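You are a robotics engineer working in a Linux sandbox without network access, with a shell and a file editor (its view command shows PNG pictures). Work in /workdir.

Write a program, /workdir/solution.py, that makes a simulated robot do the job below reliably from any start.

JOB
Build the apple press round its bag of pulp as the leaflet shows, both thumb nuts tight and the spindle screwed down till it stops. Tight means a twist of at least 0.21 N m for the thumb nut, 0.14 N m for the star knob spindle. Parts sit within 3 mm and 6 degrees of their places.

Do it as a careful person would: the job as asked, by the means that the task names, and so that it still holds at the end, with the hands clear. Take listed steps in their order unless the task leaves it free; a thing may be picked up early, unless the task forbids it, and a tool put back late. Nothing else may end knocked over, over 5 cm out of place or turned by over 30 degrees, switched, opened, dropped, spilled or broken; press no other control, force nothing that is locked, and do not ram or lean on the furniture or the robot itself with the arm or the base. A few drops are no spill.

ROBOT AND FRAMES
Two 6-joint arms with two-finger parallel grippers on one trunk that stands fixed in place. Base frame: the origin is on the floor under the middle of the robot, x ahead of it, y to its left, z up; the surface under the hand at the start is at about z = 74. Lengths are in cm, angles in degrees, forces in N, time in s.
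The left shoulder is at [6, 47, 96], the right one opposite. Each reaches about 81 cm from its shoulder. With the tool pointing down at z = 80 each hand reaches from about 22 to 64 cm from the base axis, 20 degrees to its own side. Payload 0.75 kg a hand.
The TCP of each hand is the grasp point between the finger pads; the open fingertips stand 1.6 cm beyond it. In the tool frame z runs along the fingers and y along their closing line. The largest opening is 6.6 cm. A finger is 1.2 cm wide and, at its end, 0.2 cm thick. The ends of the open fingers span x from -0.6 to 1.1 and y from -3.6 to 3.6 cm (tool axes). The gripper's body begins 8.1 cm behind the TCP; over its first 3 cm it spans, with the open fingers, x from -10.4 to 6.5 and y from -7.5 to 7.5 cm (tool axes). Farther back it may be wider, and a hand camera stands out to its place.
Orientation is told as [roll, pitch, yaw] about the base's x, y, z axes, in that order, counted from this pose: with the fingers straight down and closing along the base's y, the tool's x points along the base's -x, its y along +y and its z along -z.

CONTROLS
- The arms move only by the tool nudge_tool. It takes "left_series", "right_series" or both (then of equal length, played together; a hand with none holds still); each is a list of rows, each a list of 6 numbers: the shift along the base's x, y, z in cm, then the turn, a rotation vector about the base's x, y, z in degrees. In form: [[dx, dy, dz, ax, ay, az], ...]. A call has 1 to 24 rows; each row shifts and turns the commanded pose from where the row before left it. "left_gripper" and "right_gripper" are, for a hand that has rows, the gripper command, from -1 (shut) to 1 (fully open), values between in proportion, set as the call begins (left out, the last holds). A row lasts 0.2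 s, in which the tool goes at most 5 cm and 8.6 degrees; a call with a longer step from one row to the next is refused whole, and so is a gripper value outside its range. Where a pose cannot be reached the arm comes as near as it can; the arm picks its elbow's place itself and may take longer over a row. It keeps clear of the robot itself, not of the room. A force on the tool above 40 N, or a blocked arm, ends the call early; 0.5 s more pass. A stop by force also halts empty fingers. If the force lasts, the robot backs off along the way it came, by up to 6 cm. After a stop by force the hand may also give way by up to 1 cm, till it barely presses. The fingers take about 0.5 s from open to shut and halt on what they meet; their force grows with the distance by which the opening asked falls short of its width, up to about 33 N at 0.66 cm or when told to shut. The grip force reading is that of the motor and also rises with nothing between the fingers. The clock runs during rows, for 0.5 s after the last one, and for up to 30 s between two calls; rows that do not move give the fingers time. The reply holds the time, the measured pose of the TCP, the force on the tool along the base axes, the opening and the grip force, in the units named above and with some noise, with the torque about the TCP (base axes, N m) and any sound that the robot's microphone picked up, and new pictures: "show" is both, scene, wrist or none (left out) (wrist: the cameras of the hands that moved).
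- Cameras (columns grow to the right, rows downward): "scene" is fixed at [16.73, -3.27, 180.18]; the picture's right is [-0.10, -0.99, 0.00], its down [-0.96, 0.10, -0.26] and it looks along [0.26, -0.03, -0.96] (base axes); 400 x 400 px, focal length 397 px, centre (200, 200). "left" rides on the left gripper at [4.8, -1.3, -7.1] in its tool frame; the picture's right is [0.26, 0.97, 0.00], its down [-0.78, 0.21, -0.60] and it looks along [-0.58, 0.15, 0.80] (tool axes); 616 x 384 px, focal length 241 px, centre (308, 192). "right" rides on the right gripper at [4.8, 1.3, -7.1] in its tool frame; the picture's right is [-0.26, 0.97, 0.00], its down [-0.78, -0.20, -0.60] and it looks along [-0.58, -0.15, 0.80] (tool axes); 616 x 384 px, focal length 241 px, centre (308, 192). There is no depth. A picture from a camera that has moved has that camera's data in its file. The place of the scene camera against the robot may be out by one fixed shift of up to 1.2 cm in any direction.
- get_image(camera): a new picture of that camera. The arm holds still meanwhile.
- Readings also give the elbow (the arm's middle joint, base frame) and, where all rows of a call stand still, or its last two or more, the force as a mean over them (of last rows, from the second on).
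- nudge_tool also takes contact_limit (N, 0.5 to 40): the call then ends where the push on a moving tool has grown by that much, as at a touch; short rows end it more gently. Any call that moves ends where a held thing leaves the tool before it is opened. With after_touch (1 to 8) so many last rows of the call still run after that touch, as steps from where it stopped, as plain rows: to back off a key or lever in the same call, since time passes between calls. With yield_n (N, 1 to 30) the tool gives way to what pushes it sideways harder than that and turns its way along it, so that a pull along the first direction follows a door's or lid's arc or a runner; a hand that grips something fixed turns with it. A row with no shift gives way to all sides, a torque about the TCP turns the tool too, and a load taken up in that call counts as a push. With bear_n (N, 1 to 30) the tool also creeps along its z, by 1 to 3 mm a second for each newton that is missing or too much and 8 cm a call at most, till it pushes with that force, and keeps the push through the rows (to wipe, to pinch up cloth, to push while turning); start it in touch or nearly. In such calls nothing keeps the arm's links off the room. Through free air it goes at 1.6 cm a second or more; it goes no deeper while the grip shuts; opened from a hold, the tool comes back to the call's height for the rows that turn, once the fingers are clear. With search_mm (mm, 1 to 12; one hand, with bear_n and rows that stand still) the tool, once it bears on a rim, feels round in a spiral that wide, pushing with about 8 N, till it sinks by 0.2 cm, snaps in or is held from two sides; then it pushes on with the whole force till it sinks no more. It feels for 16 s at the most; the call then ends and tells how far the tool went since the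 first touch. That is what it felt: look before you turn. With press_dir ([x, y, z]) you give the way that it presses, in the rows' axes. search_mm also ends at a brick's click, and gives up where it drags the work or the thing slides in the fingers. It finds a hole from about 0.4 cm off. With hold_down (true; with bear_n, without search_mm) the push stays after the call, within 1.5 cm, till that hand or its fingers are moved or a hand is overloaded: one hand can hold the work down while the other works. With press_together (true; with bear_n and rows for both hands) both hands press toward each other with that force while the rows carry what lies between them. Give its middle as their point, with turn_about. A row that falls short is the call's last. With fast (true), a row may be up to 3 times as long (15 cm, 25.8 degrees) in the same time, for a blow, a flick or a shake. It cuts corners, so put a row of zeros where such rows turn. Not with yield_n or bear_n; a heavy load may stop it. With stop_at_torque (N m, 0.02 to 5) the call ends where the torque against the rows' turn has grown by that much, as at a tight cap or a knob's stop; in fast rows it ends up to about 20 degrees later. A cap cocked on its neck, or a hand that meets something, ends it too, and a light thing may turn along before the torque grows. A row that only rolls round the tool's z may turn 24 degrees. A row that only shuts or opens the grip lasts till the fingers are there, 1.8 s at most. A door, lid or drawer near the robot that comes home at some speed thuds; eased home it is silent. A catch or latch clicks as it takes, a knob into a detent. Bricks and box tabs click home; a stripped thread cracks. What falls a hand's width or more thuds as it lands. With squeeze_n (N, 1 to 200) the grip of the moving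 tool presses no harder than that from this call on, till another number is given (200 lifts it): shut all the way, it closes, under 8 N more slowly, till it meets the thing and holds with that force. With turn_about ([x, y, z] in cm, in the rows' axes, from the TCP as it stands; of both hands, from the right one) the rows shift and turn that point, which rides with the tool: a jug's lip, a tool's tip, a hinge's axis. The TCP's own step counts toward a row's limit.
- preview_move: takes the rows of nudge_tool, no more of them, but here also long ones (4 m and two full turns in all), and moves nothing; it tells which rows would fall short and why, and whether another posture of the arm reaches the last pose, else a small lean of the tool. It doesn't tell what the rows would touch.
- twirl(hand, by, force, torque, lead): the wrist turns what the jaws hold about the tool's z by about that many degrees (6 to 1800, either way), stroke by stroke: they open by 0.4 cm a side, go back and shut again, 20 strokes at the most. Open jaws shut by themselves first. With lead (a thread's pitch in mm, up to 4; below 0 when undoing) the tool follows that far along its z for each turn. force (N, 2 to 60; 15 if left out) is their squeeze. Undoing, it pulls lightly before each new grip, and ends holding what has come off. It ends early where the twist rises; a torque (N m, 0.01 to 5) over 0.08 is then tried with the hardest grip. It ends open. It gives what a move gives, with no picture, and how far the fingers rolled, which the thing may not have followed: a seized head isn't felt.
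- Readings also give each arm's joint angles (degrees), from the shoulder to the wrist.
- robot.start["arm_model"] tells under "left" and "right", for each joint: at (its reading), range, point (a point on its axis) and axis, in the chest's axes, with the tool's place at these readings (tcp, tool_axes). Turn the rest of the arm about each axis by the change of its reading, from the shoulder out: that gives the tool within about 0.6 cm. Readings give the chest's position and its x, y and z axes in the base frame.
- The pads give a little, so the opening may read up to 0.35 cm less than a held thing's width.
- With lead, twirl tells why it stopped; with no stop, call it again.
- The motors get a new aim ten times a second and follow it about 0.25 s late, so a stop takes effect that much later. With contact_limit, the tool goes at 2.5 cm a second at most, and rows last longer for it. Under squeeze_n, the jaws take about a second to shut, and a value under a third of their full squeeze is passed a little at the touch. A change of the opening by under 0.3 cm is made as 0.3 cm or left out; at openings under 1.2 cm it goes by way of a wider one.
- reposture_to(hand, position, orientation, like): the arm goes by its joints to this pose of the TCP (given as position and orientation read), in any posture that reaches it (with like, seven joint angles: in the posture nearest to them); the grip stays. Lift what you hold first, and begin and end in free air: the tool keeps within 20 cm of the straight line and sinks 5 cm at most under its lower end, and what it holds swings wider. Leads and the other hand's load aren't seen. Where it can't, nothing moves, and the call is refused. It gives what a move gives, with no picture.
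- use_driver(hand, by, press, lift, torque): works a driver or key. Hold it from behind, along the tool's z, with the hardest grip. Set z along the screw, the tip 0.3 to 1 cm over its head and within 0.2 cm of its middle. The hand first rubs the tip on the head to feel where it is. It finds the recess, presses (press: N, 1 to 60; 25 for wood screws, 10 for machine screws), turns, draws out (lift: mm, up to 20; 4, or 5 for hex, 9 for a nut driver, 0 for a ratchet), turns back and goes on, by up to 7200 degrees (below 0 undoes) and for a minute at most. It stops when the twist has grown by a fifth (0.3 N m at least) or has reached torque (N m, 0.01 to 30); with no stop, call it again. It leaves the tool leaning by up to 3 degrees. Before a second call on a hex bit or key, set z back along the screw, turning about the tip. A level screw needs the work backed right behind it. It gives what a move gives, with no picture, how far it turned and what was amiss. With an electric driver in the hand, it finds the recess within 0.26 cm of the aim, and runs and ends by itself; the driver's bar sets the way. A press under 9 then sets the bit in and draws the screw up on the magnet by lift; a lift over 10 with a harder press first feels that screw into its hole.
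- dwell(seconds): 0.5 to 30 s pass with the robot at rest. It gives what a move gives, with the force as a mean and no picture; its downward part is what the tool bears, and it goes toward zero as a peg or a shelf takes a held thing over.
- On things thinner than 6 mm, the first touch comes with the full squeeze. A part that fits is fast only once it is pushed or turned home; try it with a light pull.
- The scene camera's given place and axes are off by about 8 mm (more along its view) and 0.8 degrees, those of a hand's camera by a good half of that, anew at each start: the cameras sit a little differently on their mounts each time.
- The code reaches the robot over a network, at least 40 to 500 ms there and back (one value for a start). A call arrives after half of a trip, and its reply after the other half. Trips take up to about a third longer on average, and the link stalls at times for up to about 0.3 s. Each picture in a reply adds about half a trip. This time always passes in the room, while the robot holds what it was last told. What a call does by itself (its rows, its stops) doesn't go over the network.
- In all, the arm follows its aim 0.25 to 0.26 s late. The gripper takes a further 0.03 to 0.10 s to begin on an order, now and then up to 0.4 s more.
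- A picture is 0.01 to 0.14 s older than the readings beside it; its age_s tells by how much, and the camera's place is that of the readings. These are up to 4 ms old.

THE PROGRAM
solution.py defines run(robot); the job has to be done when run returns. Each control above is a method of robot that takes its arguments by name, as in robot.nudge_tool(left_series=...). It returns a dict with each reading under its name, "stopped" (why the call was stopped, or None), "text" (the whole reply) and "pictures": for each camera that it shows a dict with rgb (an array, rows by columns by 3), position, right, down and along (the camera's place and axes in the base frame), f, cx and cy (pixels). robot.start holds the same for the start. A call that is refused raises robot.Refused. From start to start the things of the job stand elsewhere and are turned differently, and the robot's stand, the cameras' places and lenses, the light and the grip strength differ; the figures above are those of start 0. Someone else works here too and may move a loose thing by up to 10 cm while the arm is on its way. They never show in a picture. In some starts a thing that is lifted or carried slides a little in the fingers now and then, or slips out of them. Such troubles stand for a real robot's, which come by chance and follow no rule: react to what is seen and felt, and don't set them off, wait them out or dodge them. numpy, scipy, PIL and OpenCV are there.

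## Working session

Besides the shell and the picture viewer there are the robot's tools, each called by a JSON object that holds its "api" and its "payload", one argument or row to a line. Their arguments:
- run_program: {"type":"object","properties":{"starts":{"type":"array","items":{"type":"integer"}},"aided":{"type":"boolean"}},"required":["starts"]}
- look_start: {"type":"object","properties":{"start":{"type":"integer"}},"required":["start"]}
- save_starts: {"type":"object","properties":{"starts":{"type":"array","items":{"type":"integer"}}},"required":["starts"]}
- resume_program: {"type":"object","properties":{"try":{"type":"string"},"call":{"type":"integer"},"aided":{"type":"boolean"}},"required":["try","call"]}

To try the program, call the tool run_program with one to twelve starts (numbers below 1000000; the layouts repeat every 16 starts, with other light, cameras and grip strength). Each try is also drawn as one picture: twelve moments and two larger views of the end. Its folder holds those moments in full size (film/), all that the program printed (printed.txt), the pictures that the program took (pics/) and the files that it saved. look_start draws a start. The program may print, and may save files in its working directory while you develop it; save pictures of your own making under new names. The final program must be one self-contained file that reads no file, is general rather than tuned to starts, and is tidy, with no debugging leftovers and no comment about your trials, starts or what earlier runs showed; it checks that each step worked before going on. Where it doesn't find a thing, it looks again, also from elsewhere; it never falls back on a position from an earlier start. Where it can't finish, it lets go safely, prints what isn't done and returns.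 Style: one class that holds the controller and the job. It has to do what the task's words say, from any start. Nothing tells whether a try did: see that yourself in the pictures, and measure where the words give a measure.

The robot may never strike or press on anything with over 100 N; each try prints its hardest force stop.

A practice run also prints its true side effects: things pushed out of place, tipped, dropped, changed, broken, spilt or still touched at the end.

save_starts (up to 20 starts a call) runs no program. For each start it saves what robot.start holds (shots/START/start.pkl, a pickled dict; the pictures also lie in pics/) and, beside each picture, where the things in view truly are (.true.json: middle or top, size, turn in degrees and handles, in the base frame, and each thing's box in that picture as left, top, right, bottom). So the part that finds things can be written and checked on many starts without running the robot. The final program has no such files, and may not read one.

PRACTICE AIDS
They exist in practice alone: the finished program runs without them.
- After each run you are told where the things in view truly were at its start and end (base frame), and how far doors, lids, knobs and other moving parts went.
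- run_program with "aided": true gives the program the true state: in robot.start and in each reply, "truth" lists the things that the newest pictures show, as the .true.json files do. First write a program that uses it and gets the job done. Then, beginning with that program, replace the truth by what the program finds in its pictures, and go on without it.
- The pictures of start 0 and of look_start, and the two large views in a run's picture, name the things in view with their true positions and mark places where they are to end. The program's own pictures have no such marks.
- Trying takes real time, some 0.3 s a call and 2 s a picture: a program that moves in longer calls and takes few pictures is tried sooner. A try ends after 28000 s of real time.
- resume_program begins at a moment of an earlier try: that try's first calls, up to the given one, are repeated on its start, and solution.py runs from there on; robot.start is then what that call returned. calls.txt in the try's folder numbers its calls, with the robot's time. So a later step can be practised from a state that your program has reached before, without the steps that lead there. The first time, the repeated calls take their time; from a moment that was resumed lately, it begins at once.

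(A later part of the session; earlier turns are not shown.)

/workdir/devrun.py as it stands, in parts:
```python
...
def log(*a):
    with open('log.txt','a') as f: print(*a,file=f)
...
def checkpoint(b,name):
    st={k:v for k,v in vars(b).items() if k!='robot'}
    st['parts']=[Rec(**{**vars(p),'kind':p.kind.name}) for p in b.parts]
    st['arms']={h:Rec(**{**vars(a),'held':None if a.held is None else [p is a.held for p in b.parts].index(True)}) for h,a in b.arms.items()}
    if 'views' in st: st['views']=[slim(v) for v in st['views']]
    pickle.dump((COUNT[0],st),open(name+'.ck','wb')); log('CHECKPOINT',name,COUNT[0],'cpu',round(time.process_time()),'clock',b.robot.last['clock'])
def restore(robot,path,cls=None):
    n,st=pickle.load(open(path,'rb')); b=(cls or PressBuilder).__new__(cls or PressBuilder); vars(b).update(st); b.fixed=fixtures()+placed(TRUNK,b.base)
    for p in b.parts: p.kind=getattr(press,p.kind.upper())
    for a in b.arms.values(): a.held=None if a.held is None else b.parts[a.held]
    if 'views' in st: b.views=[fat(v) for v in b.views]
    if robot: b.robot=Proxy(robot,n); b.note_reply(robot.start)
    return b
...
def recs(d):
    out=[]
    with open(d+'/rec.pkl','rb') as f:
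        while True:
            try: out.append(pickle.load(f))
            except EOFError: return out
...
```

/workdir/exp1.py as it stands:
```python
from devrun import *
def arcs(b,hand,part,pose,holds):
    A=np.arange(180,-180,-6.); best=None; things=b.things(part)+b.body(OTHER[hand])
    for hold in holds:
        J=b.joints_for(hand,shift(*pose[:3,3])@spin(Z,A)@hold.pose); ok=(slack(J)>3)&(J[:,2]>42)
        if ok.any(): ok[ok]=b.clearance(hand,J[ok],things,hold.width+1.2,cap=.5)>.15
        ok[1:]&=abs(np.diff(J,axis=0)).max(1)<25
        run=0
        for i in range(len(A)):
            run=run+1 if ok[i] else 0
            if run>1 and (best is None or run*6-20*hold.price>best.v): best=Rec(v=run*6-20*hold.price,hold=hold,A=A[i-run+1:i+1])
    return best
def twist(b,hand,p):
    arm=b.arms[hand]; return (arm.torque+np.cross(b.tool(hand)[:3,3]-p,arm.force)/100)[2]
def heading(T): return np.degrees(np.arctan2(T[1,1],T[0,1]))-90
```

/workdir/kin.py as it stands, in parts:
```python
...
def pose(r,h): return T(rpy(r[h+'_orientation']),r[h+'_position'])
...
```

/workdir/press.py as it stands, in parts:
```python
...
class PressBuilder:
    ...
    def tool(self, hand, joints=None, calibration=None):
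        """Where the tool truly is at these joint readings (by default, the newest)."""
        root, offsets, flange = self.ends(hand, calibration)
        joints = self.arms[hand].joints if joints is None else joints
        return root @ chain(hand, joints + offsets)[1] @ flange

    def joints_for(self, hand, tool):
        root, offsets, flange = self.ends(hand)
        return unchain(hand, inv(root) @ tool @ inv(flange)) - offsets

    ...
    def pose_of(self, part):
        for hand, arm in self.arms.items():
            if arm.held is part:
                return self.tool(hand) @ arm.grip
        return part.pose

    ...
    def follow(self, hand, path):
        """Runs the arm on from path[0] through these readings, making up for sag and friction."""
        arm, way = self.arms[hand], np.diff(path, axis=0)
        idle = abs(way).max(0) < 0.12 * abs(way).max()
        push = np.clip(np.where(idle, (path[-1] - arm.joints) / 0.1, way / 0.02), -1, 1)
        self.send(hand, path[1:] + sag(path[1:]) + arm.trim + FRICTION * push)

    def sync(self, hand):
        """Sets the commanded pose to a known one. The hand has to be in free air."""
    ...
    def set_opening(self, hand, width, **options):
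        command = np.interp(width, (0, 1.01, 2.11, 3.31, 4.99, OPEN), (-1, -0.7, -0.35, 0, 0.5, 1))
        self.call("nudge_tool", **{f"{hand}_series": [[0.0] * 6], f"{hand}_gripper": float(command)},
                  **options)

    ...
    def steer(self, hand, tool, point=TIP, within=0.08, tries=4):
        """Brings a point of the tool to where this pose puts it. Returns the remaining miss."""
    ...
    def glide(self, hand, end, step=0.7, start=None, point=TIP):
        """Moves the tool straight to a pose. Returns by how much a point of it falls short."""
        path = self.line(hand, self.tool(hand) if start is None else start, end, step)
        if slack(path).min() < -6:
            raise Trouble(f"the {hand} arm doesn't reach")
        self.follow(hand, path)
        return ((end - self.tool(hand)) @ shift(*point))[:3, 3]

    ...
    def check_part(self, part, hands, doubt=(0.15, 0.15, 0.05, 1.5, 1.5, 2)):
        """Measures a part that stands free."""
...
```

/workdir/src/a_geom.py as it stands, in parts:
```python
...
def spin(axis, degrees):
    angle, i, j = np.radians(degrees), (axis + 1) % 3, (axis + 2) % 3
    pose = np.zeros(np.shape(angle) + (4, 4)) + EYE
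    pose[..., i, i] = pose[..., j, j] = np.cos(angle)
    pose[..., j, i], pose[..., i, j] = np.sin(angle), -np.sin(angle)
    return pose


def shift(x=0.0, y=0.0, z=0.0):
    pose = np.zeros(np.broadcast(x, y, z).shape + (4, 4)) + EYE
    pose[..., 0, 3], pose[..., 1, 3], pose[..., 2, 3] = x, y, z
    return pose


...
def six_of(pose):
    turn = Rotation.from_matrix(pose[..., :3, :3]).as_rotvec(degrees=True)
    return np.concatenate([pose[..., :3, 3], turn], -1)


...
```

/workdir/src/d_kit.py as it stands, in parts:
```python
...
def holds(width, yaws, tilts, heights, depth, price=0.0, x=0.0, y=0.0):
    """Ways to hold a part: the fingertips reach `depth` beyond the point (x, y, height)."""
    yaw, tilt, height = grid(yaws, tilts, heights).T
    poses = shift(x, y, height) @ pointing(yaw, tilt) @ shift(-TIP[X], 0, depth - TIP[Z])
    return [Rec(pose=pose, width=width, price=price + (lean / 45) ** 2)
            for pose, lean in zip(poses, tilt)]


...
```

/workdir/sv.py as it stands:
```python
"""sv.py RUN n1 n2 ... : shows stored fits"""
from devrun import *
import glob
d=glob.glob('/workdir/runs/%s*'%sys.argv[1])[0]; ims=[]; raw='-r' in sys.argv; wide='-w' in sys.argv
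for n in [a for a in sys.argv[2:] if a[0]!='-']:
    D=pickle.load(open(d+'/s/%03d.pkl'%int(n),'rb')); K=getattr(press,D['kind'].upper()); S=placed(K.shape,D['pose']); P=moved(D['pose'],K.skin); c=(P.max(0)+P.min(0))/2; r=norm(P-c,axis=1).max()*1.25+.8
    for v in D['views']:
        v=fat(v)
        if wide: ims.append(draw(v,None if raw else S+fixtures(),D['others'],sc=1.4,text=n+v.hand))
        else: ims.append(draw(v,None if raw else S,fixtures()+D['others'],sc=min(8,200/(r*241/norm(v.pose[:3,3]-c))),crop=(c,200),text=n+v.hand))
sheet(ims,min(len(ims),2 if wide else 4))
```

```bash
cd /workdir && cat > solution.py <<'E'
import sys; sys.path.insert(0,'/workdir')
from exp1 import *
@guard
def run(robot):
    b=restore(robot,'/workdir/runs/029_start0/stroke1.ck')
    NUT.holds=holds(2.95,[0],[30],[1.15],.5)
    p=b.parts[16]; h='left'; arm=b.arms[h]; p.pose=b.pose_of(p); arm.held=None
    R=arcs(b,h,p,p.pose,NUT.holds); A=R.A; ax=np.array([0,POST_Y,19.]); z=p.pose[2,3]
    def path(A,z): return b.joints_for(h,shift(0,POST_Y,z)@spin(Z,A)@R.hold.pose)
    def state(): return '%.2f'%arm.width,six_of(b.tool(h)@inv(R.hold.pose)),arm.force,'%.3f'%twist(b,h,ax),arm.torque
    k=0
    while z>16.98:
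        b.set_opening(h,4.3); b.follow(h,path(A[::-1],z)); k+=1
        if k%4==0: b.check_part(p,['right',h],(.1,.1,.2,2,2,.1)); z=p.pose[2,3]; log('NUT',k,z)
        b.set_opening(h,0,squeeze_n=15); b.follow(h,path(A,z)); z-=.125*(A[0]-A[-1])/360
    log(*state())
    b.set_opening(h,4.3); b.follow(h,path(A[::-1],z))
    checkpoint(b,'near')
    for k in range(5):
        b.check_part(p,['right',h],(.1,.1,.2,2,2,.1)); z=p.pose[2,3]; log('NUT',k,z)
        b.set_opening(h,0,squeeze_n=15); top=0
        for i in range(0,len(A)-1,2):
            b.follow(h,path(A[i:i+3],z)); log(A[i:i+3][-1],*state()); top=max(top,twist(b,h,ax))
            if top>.5: break
        b.set_opening(h,4.3)
        if top>.3: break
        b.follow(h,path(A[::-1],z))
    b.glide(h,b.tool(h)@shift(z=-3.5)); b.check_part(p,['right',h],(.1,.1,.2,2,2,.1)); log(p.pose[2,3])
    checkpoint(b,'tight')
E
```

```text
(no output)
```

{"api": "resume_program", "payload": {
  "try": "029_start0",
  "call": 877
}}

```text
start 0: the program ran to its end; ended at 1588 s after 88 calls; force stops 0; side effects: press nut0 is still touched; picture: runs/030_start0/film.png
truly, at the start (base frame, cm): stave middle [56.5, 26.0, 79.1], turned -90.0 degrees; stave middle [56.5, 20.2, 79.1], turned -90.0 degrees; stave middle [56.5, 14.4, 79.1], turned -90.0 degrees; stave middle [56.5, 8.6, 79.1], turned -90.0 degrees; stave middle [48.0, 26.0, 79.1], turned -90.0 degrees; stave middle [48.0, 20.2, 79.1], turned -90.0 degrees; stave middle [48.0, 14.4, 79.1], turned -90.0 degrees; stave middle [48.0, 8.6, 79.1], turned -90.0 degrees; stave middle [39.5, 26.0, 79.1], turned -90.0 degrees; stave middle [39.5, 20.2, 79.1], turned -90.0 degrees; steel hoop middle [32.5, -29.8, 75.8], turned 12.0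 degrees; apple pulp bag middle [41.0, -44.1, 78.9], turned -95.0 degrees; pressing plate middle [50.5, -27.0, 76.8], turned -90.0 degrees; cross beam middle [58.5, -34.0, 76.9], turned -90.0 degrees; black sleeve middle [31.5, 12.4, 76.7], turned 36.0 degrees; black sleeve middle [27.7, -2.3, 74.8], turned -91.0 degrees
truly, at the end (base frame, cm): stave middle [53.0, -9.6, 81.7], turned -109.0 degrees; stave middle [53.0, -6.4, 81.7], turned -73.0 degrees; stave middle [51.1, -3.7, 81.7], turned -36.0 degrees; stave middle [43.0, -9.6, 81.7], turned -72.0 degrees; stave middle [42.9, -6.3, 81.7], turned 72.0 degrees; steel hoop middle [48.0, -8.0, 85.5], turned 42.0 degrees; apple pulp bag middle [48.0, -8.0, 81.5], turned -54.0 degrees; pressing plate middle [44.2, -29.9, 76.8], turned -90.0 degrees; cross beam middle [48.0, -8.0, 90.1], turned -90.0 degrees; black sleeve middle [47.9, 1.9, 87.5], turned 116.0 degrees; thumb nut middle [48.0, 1.8, 91.8], turned -174.0 degrees; thumb nut middle [60.1, 23.5, 75.7], turned 80.0 degrees; star knob spindle middle [49.3, -46.1, 77.1], turned -91.0 degrees; press base middle [46.6, -8.0, 83.7], turned -90.0 degrees; press parts board middle [46.0, -8.0, 75.9], turned -90.0 degrees; press leaflet middle [77.8, -1.3, 87.3], turned -79.0 degrees
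```

```bash
cd /workdir; ./lg 1000 | grep -v -e '^  fix' -e '^  \[' -e '^part' | cut -c1-190
```

```text
/workdir/runs/030_start0
NUT 4 17.502534191510136
NUT 8 17.3507127938289
NUT 12 17.19254291600664
NUT 16 17.038630543017305
2.73 [  -0.11    8.96   16.99    0.1     0.25 -103.05] [-11.6   7.6  -0.1] 0.053 [ 0.02 -0.06  0.12]
CHECKPOINT near 955 cpu 3 clock 1576.3
NUT 0 16.93845079436218
-6.0 2.65 [ 1.06  9.61 16.94 -0.72 -0.37 -6.1 ] [ 12.9 -14.4   0. ] -0.060 [0.07 0.06 0.03]
-18.0 2.65 [  1.01   9.39  16.96  -0.6   -0.66 -18.2 ] [ 11.3 -14.4   0.7] 0.043 [ 0.16 -0.06  0.11]
-30.0 2.65 [  0.9    9.22  16.93  -0.76  -1.04 -30.21] [ 12.3 -13.6  -0.1] 0.056 [-0.12 -0.08  0.09]
-42.0 2.65 [  0.74   9.03  16.96  -0.57  -0.94 -42.38] [ 13.5 -16.8  -1.2] 0.061 [ 0.01 -0.06  0.07]
-54.0 2.65 [  0.55   8.93  16.99  -0.43  -1.25 -54.39] [ 11.8 -13.5  -4.1] 0.094 [-0.3  -0.2   0.07]
-66.0 2.38 [  0.4    8.86  17.96  -0.4   -1.7  -66.36] [ 0.  -2.2 -2.5] 0.055 [-0.19 -0.1   0.06]
  ! 965 nudge_tool stopped in row 1 (left hand): the held thing left the tool; the commanded pose is now the measured one {'stopped in row 1 (left hand)': 'the held thing left the tool; the 
Traceback (most recent call last):
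  File "/workdir/devrun.py", line 44, in run
    try: f(robot)
         ~^^^^^^^
  File "solution.py", line 23, in run
    b.follow(h,path(A[i:i+3],z)); log(A[i:i+3][-1],*state()); top=max(top,twist(b,h,ax))
    ~~~~~~~~^^^^^^^^^^^^^^^^^^^^
  File "/workdir/press.py", line 742, in follow
    self.send(hand, path[1:] + sag(path[1:]) + arm.trim + FRICTION * push)
    ~~~~~~~~~^^^^^^^^^^^^^^^^^^^^^^^^^^^^^^^^^^^^^^^^^^^^^^^^^^^^^^^^^^^^^
  File "/workdir/press.py", line 733, in send
    raise Trouble(f"the {hand} arm stopped short: {reply['stopped']}")
press.Trouble: the left arm stopped short: stopped in row 1 (left hand): the held thing left the tool; the commanded pose is now the measured one

END calls 965 wall 147 cpu 3
```

```bash
cd /workdir && cat > t8.py <<'E'
from exp1 import *
b=restore(None,'runs/030_start0/near.ck'); H=holds(2.95,[0],[30],[1.15],.5)[0].pose
for r in recs('runs/030_start0'):
    _,h,a0,aims,j0,j1,trim,clock,held,f=r
    print(round(clock,1),len(aims),'before',six_of(b.tool(h,j0)@inv(H))[:3],'after',six_of(b.tool(h,j1)@inv(H)),'aim-j',aims[-1]-j1-sag(j1),'f',f)
E
python t8.py | awk 'NR<8 || NR>30'; python sv.py 030 1 5 -r
```

```text
1381.2 18 before [ 0.04 10.   17.72] after [ 0.04  9.83 17.71 -0.33  0.01  5.93] aim-j [ 0.28  1.07 -0.89 -0.38  0.2   0.36] f [-5.9 10.3 -1.5]
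1387.1 18 before [ 0.23  9.79 17.81] after [  -0.03    9.6    17.76    0.45   -0.6  -101.94] aim-j [-0.57  1.08 -0.84  0.37  0.5  -0.26] f [-9.   6.6  0.4]
1392.2 18 before [ 0.15  9.91 17.66] after [-0.    9.81 17.63 -0.36  0.21  5.83] aim-j [ 0.31  1.05 -0.85 -0.61  0.18  0.53] f [-7.  10.8 -1.5]
1398.3 18 before [ 0.04  9.79 17.71] after [  -0.04    9.67   17.66    0.41   -0.25 -102.21] aim-j [-0.52  0.73 -0.24  0.4  -0.15 -0.23] f [-9.9  6.  -0.2]
1403.6 18 before [ 0.11  9.79 17.71] after [ 0.01  9.76 17.57 -0.53  0.18  5.74] aim-j [ 0.33  1.12 -1.04 -0.66  0.48  0.51] f [-5.9 10.9 -2.6]
1409.3 18 before [ 0.18  9.78 17.64] after [  -0.04    9.6    17.6     0.26   -0.25 -102.16] aim-j [-0.53  0.6  -0.07  0.29 -0.18 -0.31] f [-10.6   6.7   0.6]
1414.8 18 before [ 0.14  9.77 17.6 ] after [ 0.11  9.7  17.54 -0.48 -0.12  5.84] aim-j [ 0.26  0.83 -0.6  -0.34  0.36  0.36] f [-6.6 10.3 -1.5]
1552.5 18 before [ 0.39  9.48 17.01] after [ 0.38  9.39 17.07 -0.34  0.02  5.72] aim-j [ 0.35 -0.67  2.22 -0.63 -0.86  1.27] f [-6.7 10.  -1.3]
1559.3 18 before [ 0.56  9.79 17.02] after [  -0.15    9.13   16.93    0.18    0.36 -102.42] aim-j [-0.95 -0.95  2.57  0.55 -1.54 -1.22] f [-13.5   9.5   0.6]
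1564.7 18 before [ 0.52  9.43 17.  ] after [ 0.41  9.4  17.   -0.44  0.    5.48] aim-j [ 0.41 -0.48  1.8  -0.69 -0.44  1.4 ] f [-6.2  9.4 -1.9]
1571.0 18 before [ 0.9   9.91 17.04] after [  -0.11    8.96   16.99    0.1     0.25 -103.05] aim-j [-0.99 -1.72  4.19  0.43 -2.5  -1.03] f [-11.6   7.6  -0.1]
1576.3 18 before [ 0.57  9.51 16.95] after [ 0.39  9.23 16.96 -0.74 -0.15  5.58] aim-j [ 0.3  -0.58  1.94 -0.62 -0.26  1.06] f [-3.8  6.4 -0.9]
1580.6 2 before [ 0.92  9.83 16.98] after [ 1.06  9.61 16.94 -0.72 -0.37 -6.1 ] aim-j [ 0.57 -2.05  2.75 -0.42 -0.18  0.83] f [ 12.9 -14.4   0. ]
1581.9 2 before [ 1.06  9.61 16.94] after [  1.01   9.39  16.96  -0.6   -0.66 -18.2 ] aim-j [ 0.33 -2.26  3.01 -0.28 -0.27  0.72] f [ 11.3 -14.4   0.7]
1583.0 2 before [ 1.01  9.39 16.96] after [  0.9    9.22  16.93  -0.76  -1.04 -30.21] aim-j [ 0.11 -2.13  2.52 -0.15  0.31  0.33] f [ 12.3 -13.6  -0.1]
1584.1 2 before [ 0.9   9.22 16.93] after [  0.74   9.03  16.96  -0.57  -0.94 -42.38] aim-j [-0.14 -2.34  2.98 -0.34 -0.22  0.48] f [ 13.5 -16.8  -1.2]
1585.2 2 before [ 0.74  9.03 16.96] after [  0.55   8.93  16.99  -0.43  -1.25 -54.39] aim-j [-0.44 -2.11  2.55 -0.12  0.35  0.16] f [ 11.8 -13.5  -4.1]
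1586.4 2 before [ 0.55  8.93 16.99] after [  0.4    8.86  17.96  -0.4   -1.7  -66.36] aim-j [-0.64 -1.36  2.09  0.07 -0.46 -0.28] f [ 0.  -2.2 -2.5]
```

View /workdir/v/m.png

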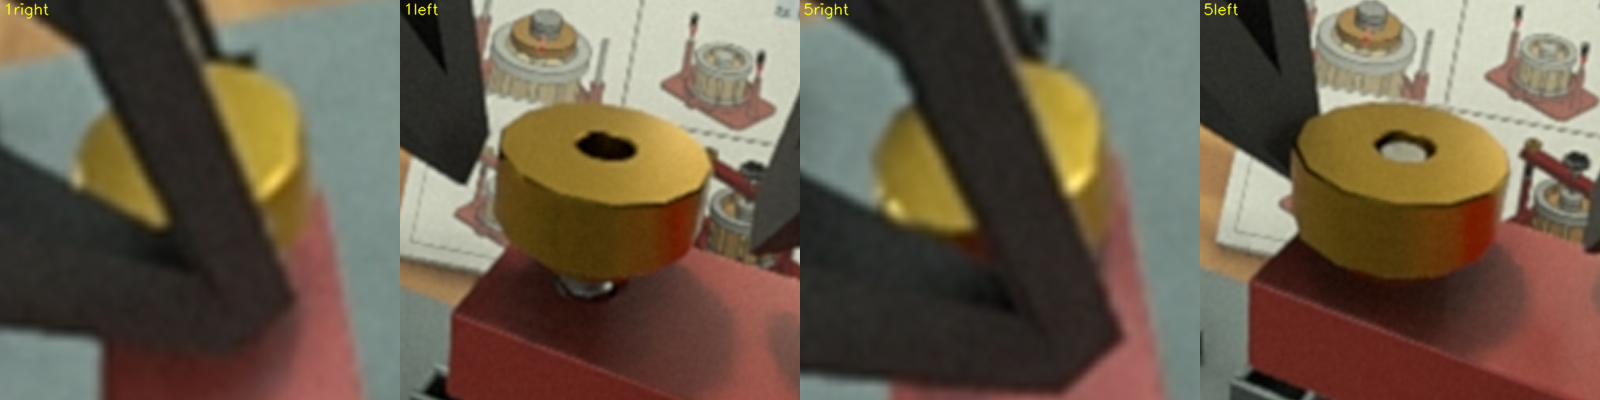

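```bash
cd /workdir && cat > solution.py <<'E'
import sys; sys.path.insert(0,'/workdir')
from exp1 import *
@guard
def run(robot):
    b=restore(robot,'/workdir/runs/030_start0/near.ck')
    NUT.holds=holds(2.95,[0],[30],[1.15],.5)
    p=b.parts[16]; h='left'; arm=b.arms[h]
    R=arcs(b,h,p,p.pose,NUT.holds); A=R.A; ax=np.array([0,POST_Y,19.]); z=16.95
    def tools(A,z): return shift(0,POST_Y,z)@spin(Z,A)@R.hold.pose
    def path(A,z): return b.joints_for(h,tools(A,z))
    def state(): return '%.2f'%arm.width,six_of(b.tool(h)@inv(R.hold.pose)),arm.force,'%.3f'%twist(b,h,ax),arm.torque
    for k in range(5):
        b.sync(h); log('steer',b.steer(h,tools(A[0],z),within=.12))
        b.check_part(p,['right',h],(.1,.1,.2,2,2,.1)); z=p.pose[2,3]; log('NUT',k,z)
        b.set_opening(h,0,squeeze_n=15); top=0; log('shut',*state())
        for i in range(0,len(A)-1,2):
            b.follow(h,path(A[i:i+3],z)); log(A[i:i+3][-1],*state()); top=max(top,twist(b,h,ax))
            if top>.6: break
        b.set_opening(h,4.3)
        if top>.3: break
        b.follow(h,path(A[::-1],z))
    b.glide(h,b.tool(h)@shift(z=-3.5)); b.check_part(p,['right',h],(.1,.1,.2,2,2,.1)); log(p.pose[2,3])
    checkpoint(b,'tight')
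E
```

```text
(no output)
```

{"api": "resume_program", "payload": {
  "try": "030_start0",
  "call": 955
}}

```text
start 0: the program ran to its end; ended at 1618 s after 36 calls; force stops 0; side effects: none; picture: runs/031_start0/film.png
truly, at the start (base frame, cm): stave middle [56.5, 26.0, 79.1], turned -90.0 degrees; stave middle [56.5, 20.2, 79.1], turned -90.0 degrees; stave middle [56.5, 14.4, 79.1], turned -90.0 degrees; stave middle [56.5, 8.6, 79.1], turned -90.0 degrees; stave middle [48.0, 26.0, 79.1], turned -90.0 degrees; stave middle [48.0, 20.2, 79.1], turned -90.0 degrees; stave middle [48.0, 14.4, 79.1], turned -90.0 degrees; stave middle [48.0, 8.6, 79.1], turned -90.0 degrees; stave middle [39.5, 26.0, 79.1], turned -90.0 degrees; stave middle [39.5, 20.2, 79.1], turned -90.0 degrees; steel hoop middle [32.5, -29.8, 75.8], turned 12.0 degrees; apple pulp bag middle [41.0, -44.1, 78.9], turned -95.0 degrees; pressing plate middle [50.5, -27.0, 76.8], turned -90.0 degrees; cross beam middle [58.5, -34.0, 76.9], turned -90.0 degrees; black sleeve middle [31.5, 12.4, 76.7], turned 36.0 degrees; black sleeve middle [27.7, -2.3, 74.8], turned -91.0 degrees
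truly, at the end (base frame, cm): stave middle [53.0, -9.7, 81.7], turned -109.0 degrees; stave middle [53.0, -6.4, 81.7], turned -73.0 degrees; stave middle [51.1, -12.3, 81.7], turned -144.0 degrees; stave middle [51.1, -3.7, 81.7], turned -37.0 degrees; stave middle [48.0, -2.7, 81.7], turned -1.0 degrees; stave middle [44.9, -12.3, 81.7], turned -37.0 degrees; stave middle [44.8, -3.7, 81.7], turned -144.0 degrees; stave middle [43.0, -9.6, 81.7], turned -72.0 degrees; stave middle [42.9, -6.3, 81.7], turned 72.0 degrees; steel hoop middle [48.0, -8.0, 85.5], turned 42.0 degrees; apple pulp bag middle [48.0, -8.1, 81.5], turned -54.0 degrees; pressing plate middle [44.2, -29.9, 76.8], turned -90.0 degrees; cross beam middle [48.0, -8.1, 90.1], turned -90.0 degrees; black sleeve middle [47.9, 1.9, 87.5], turned 116.0 degrees; thumb nut middle [48.0, 1.8, 91.7], turned 121.0 degrees; thumb nut middle [60.1, 23.5, 75.7], turned 80.0 degrees
```

```bash
cd /workdir; ./lg 1000 | grep -v -e '^  fix' -e '^  \[' -e '^part' | cut -c1-190
```

```text
/workdir/runs/031_start0
steer [-0.01 -0.06  0.09]
NUT 0 16.945638513008628
shut 2.92 [-0.06  9.76 16.91  0.28 -0.02  5.74] [  8.7 -13.3  -0.2] 0.096 [-0.02  0.09  0.04]
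-6.0 2.92 [-0.03  9.78 16.88  0.14  0.05 -6.15] [  7.7 -11.6  -1.2] 0.108 [0.11 0.02 0.07]
-18.0 2.89 [ -0.01   9.78  16.88   0.26  -0.23 -17.78] [  7.4 -10.3   0.1] 0.128 [0.15 0.04 0.1 ]
-30.0 2.89 [  0.01   9.77  16.86   0.21  -0.18 -30.02] [ 5.4 -8.1  0.5] 0.126 [ 0.14 -0.03  0.11]
-42.0 2.85 [  0.06   9.75  16.86   0.12  -0.28 -41.99] [  7.3 -10.4  -1.1] 0.027 [0.18 0.   0.02]
-54.0 2.73 [  0.02   9.75  16.9    0.11  -0.22 -54.15] [ 3.  -3.9 -1.4] 0.100 [ 0.02 -0.06  0.1 ]
-66.0 2.73 [  0.01   9.74  16.87   0.29  -0.27 -66.2 ] [-6.7  4.4  0.1] 0.109 [-0.05 -0.19  0.1 ]
-78.0 2.73 [  0.02   9.75  16.86   0.3   -0.45 -77.9 ] [-5.5  5.4  0.2] 0.071 [ 0.   -0.27  0.06]
-90.0 2.73 [ -0.02   9.76  16.87   0.43  -0.29 -89.86] [-7.4  5.8  0.2] 0.077 [ 0.06 -0.09  0.06]
-102.0 2.73 [  -0.01    9.76   16.85    0.62   -0.16 -102.11] [-9.1  7.6  0.2] 0.125 [-0.06 -0.14  0.1 ]
steer [ 0.05 -0.    0.04]
NUT 1 16.915675840661695
shut 2.92 [-0.18  9.77 16.9   0.08  0.36  6.32] [ 3.  -4.7  0.6] 0.104 [0.11 0.12 0.08]
-6.0 2.92 [-0.17  9.8  16.89  0.   -0.06 -5.83] [  6.9 -11.6   0. ] 0.124 [ 0.16 -0.02  0.07]
-18.0 2.92 [ -0.15   9.81  16.89   0.02   0.3  -17.97] [ 6.3 -9.5  0. ] 0.215 [0.22 0.   0.18]
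-30.0 2.89 [ -0.09   9.84  16.84  -0.03  -0.04 -30.18] [ 5.9 -8.9  0.9] 0.081 [0.2  0.1  0.06]
-42.0 2.73 [ -0.13   9.92  16.85   0.08   0.26 -42.12] [ 5.2 -6.3  0.8] 0.096 [ 0.02 -0.25  0.09]
-54.0 2.73 [ -0.11   9.89  16.84   0.07   0.06 -53.44] [-6.4  5.1  1.4] 0.287 [ 0.   -0.18  0.28]
-66.0 2.81 [ -0.09   9.94  16.84   0.03   0.38 -65.83] [-8.   6.8 -0.1] 0.339 [-0.03 -0.07  0.32]
-78.0 2.92 [ -0.1   10.01  16.86   0.05   0.5  -77.84] [-9.4  7.4 -0.5] 0.276 [-0.07 -0.15  0.24]
-90.0 2.92 [ -0.02   9.99  16.87   0.12   0.38 -90.05] [-8.8  7.8  0.7] 0.212 [ 0.01 -0.15  0.17]
-102.0 2.73 [   0.04   10.08   16.9     0.2     0.25 -102.12] [ 0.7 -0.2  2.2] -0.024 [ 0.17  0.18 -0.02]
16.870224299685464
CHECKPOINT tight 991 cpu 2 clock 1617.9
END calls 991 wall 34 cpu 2
```

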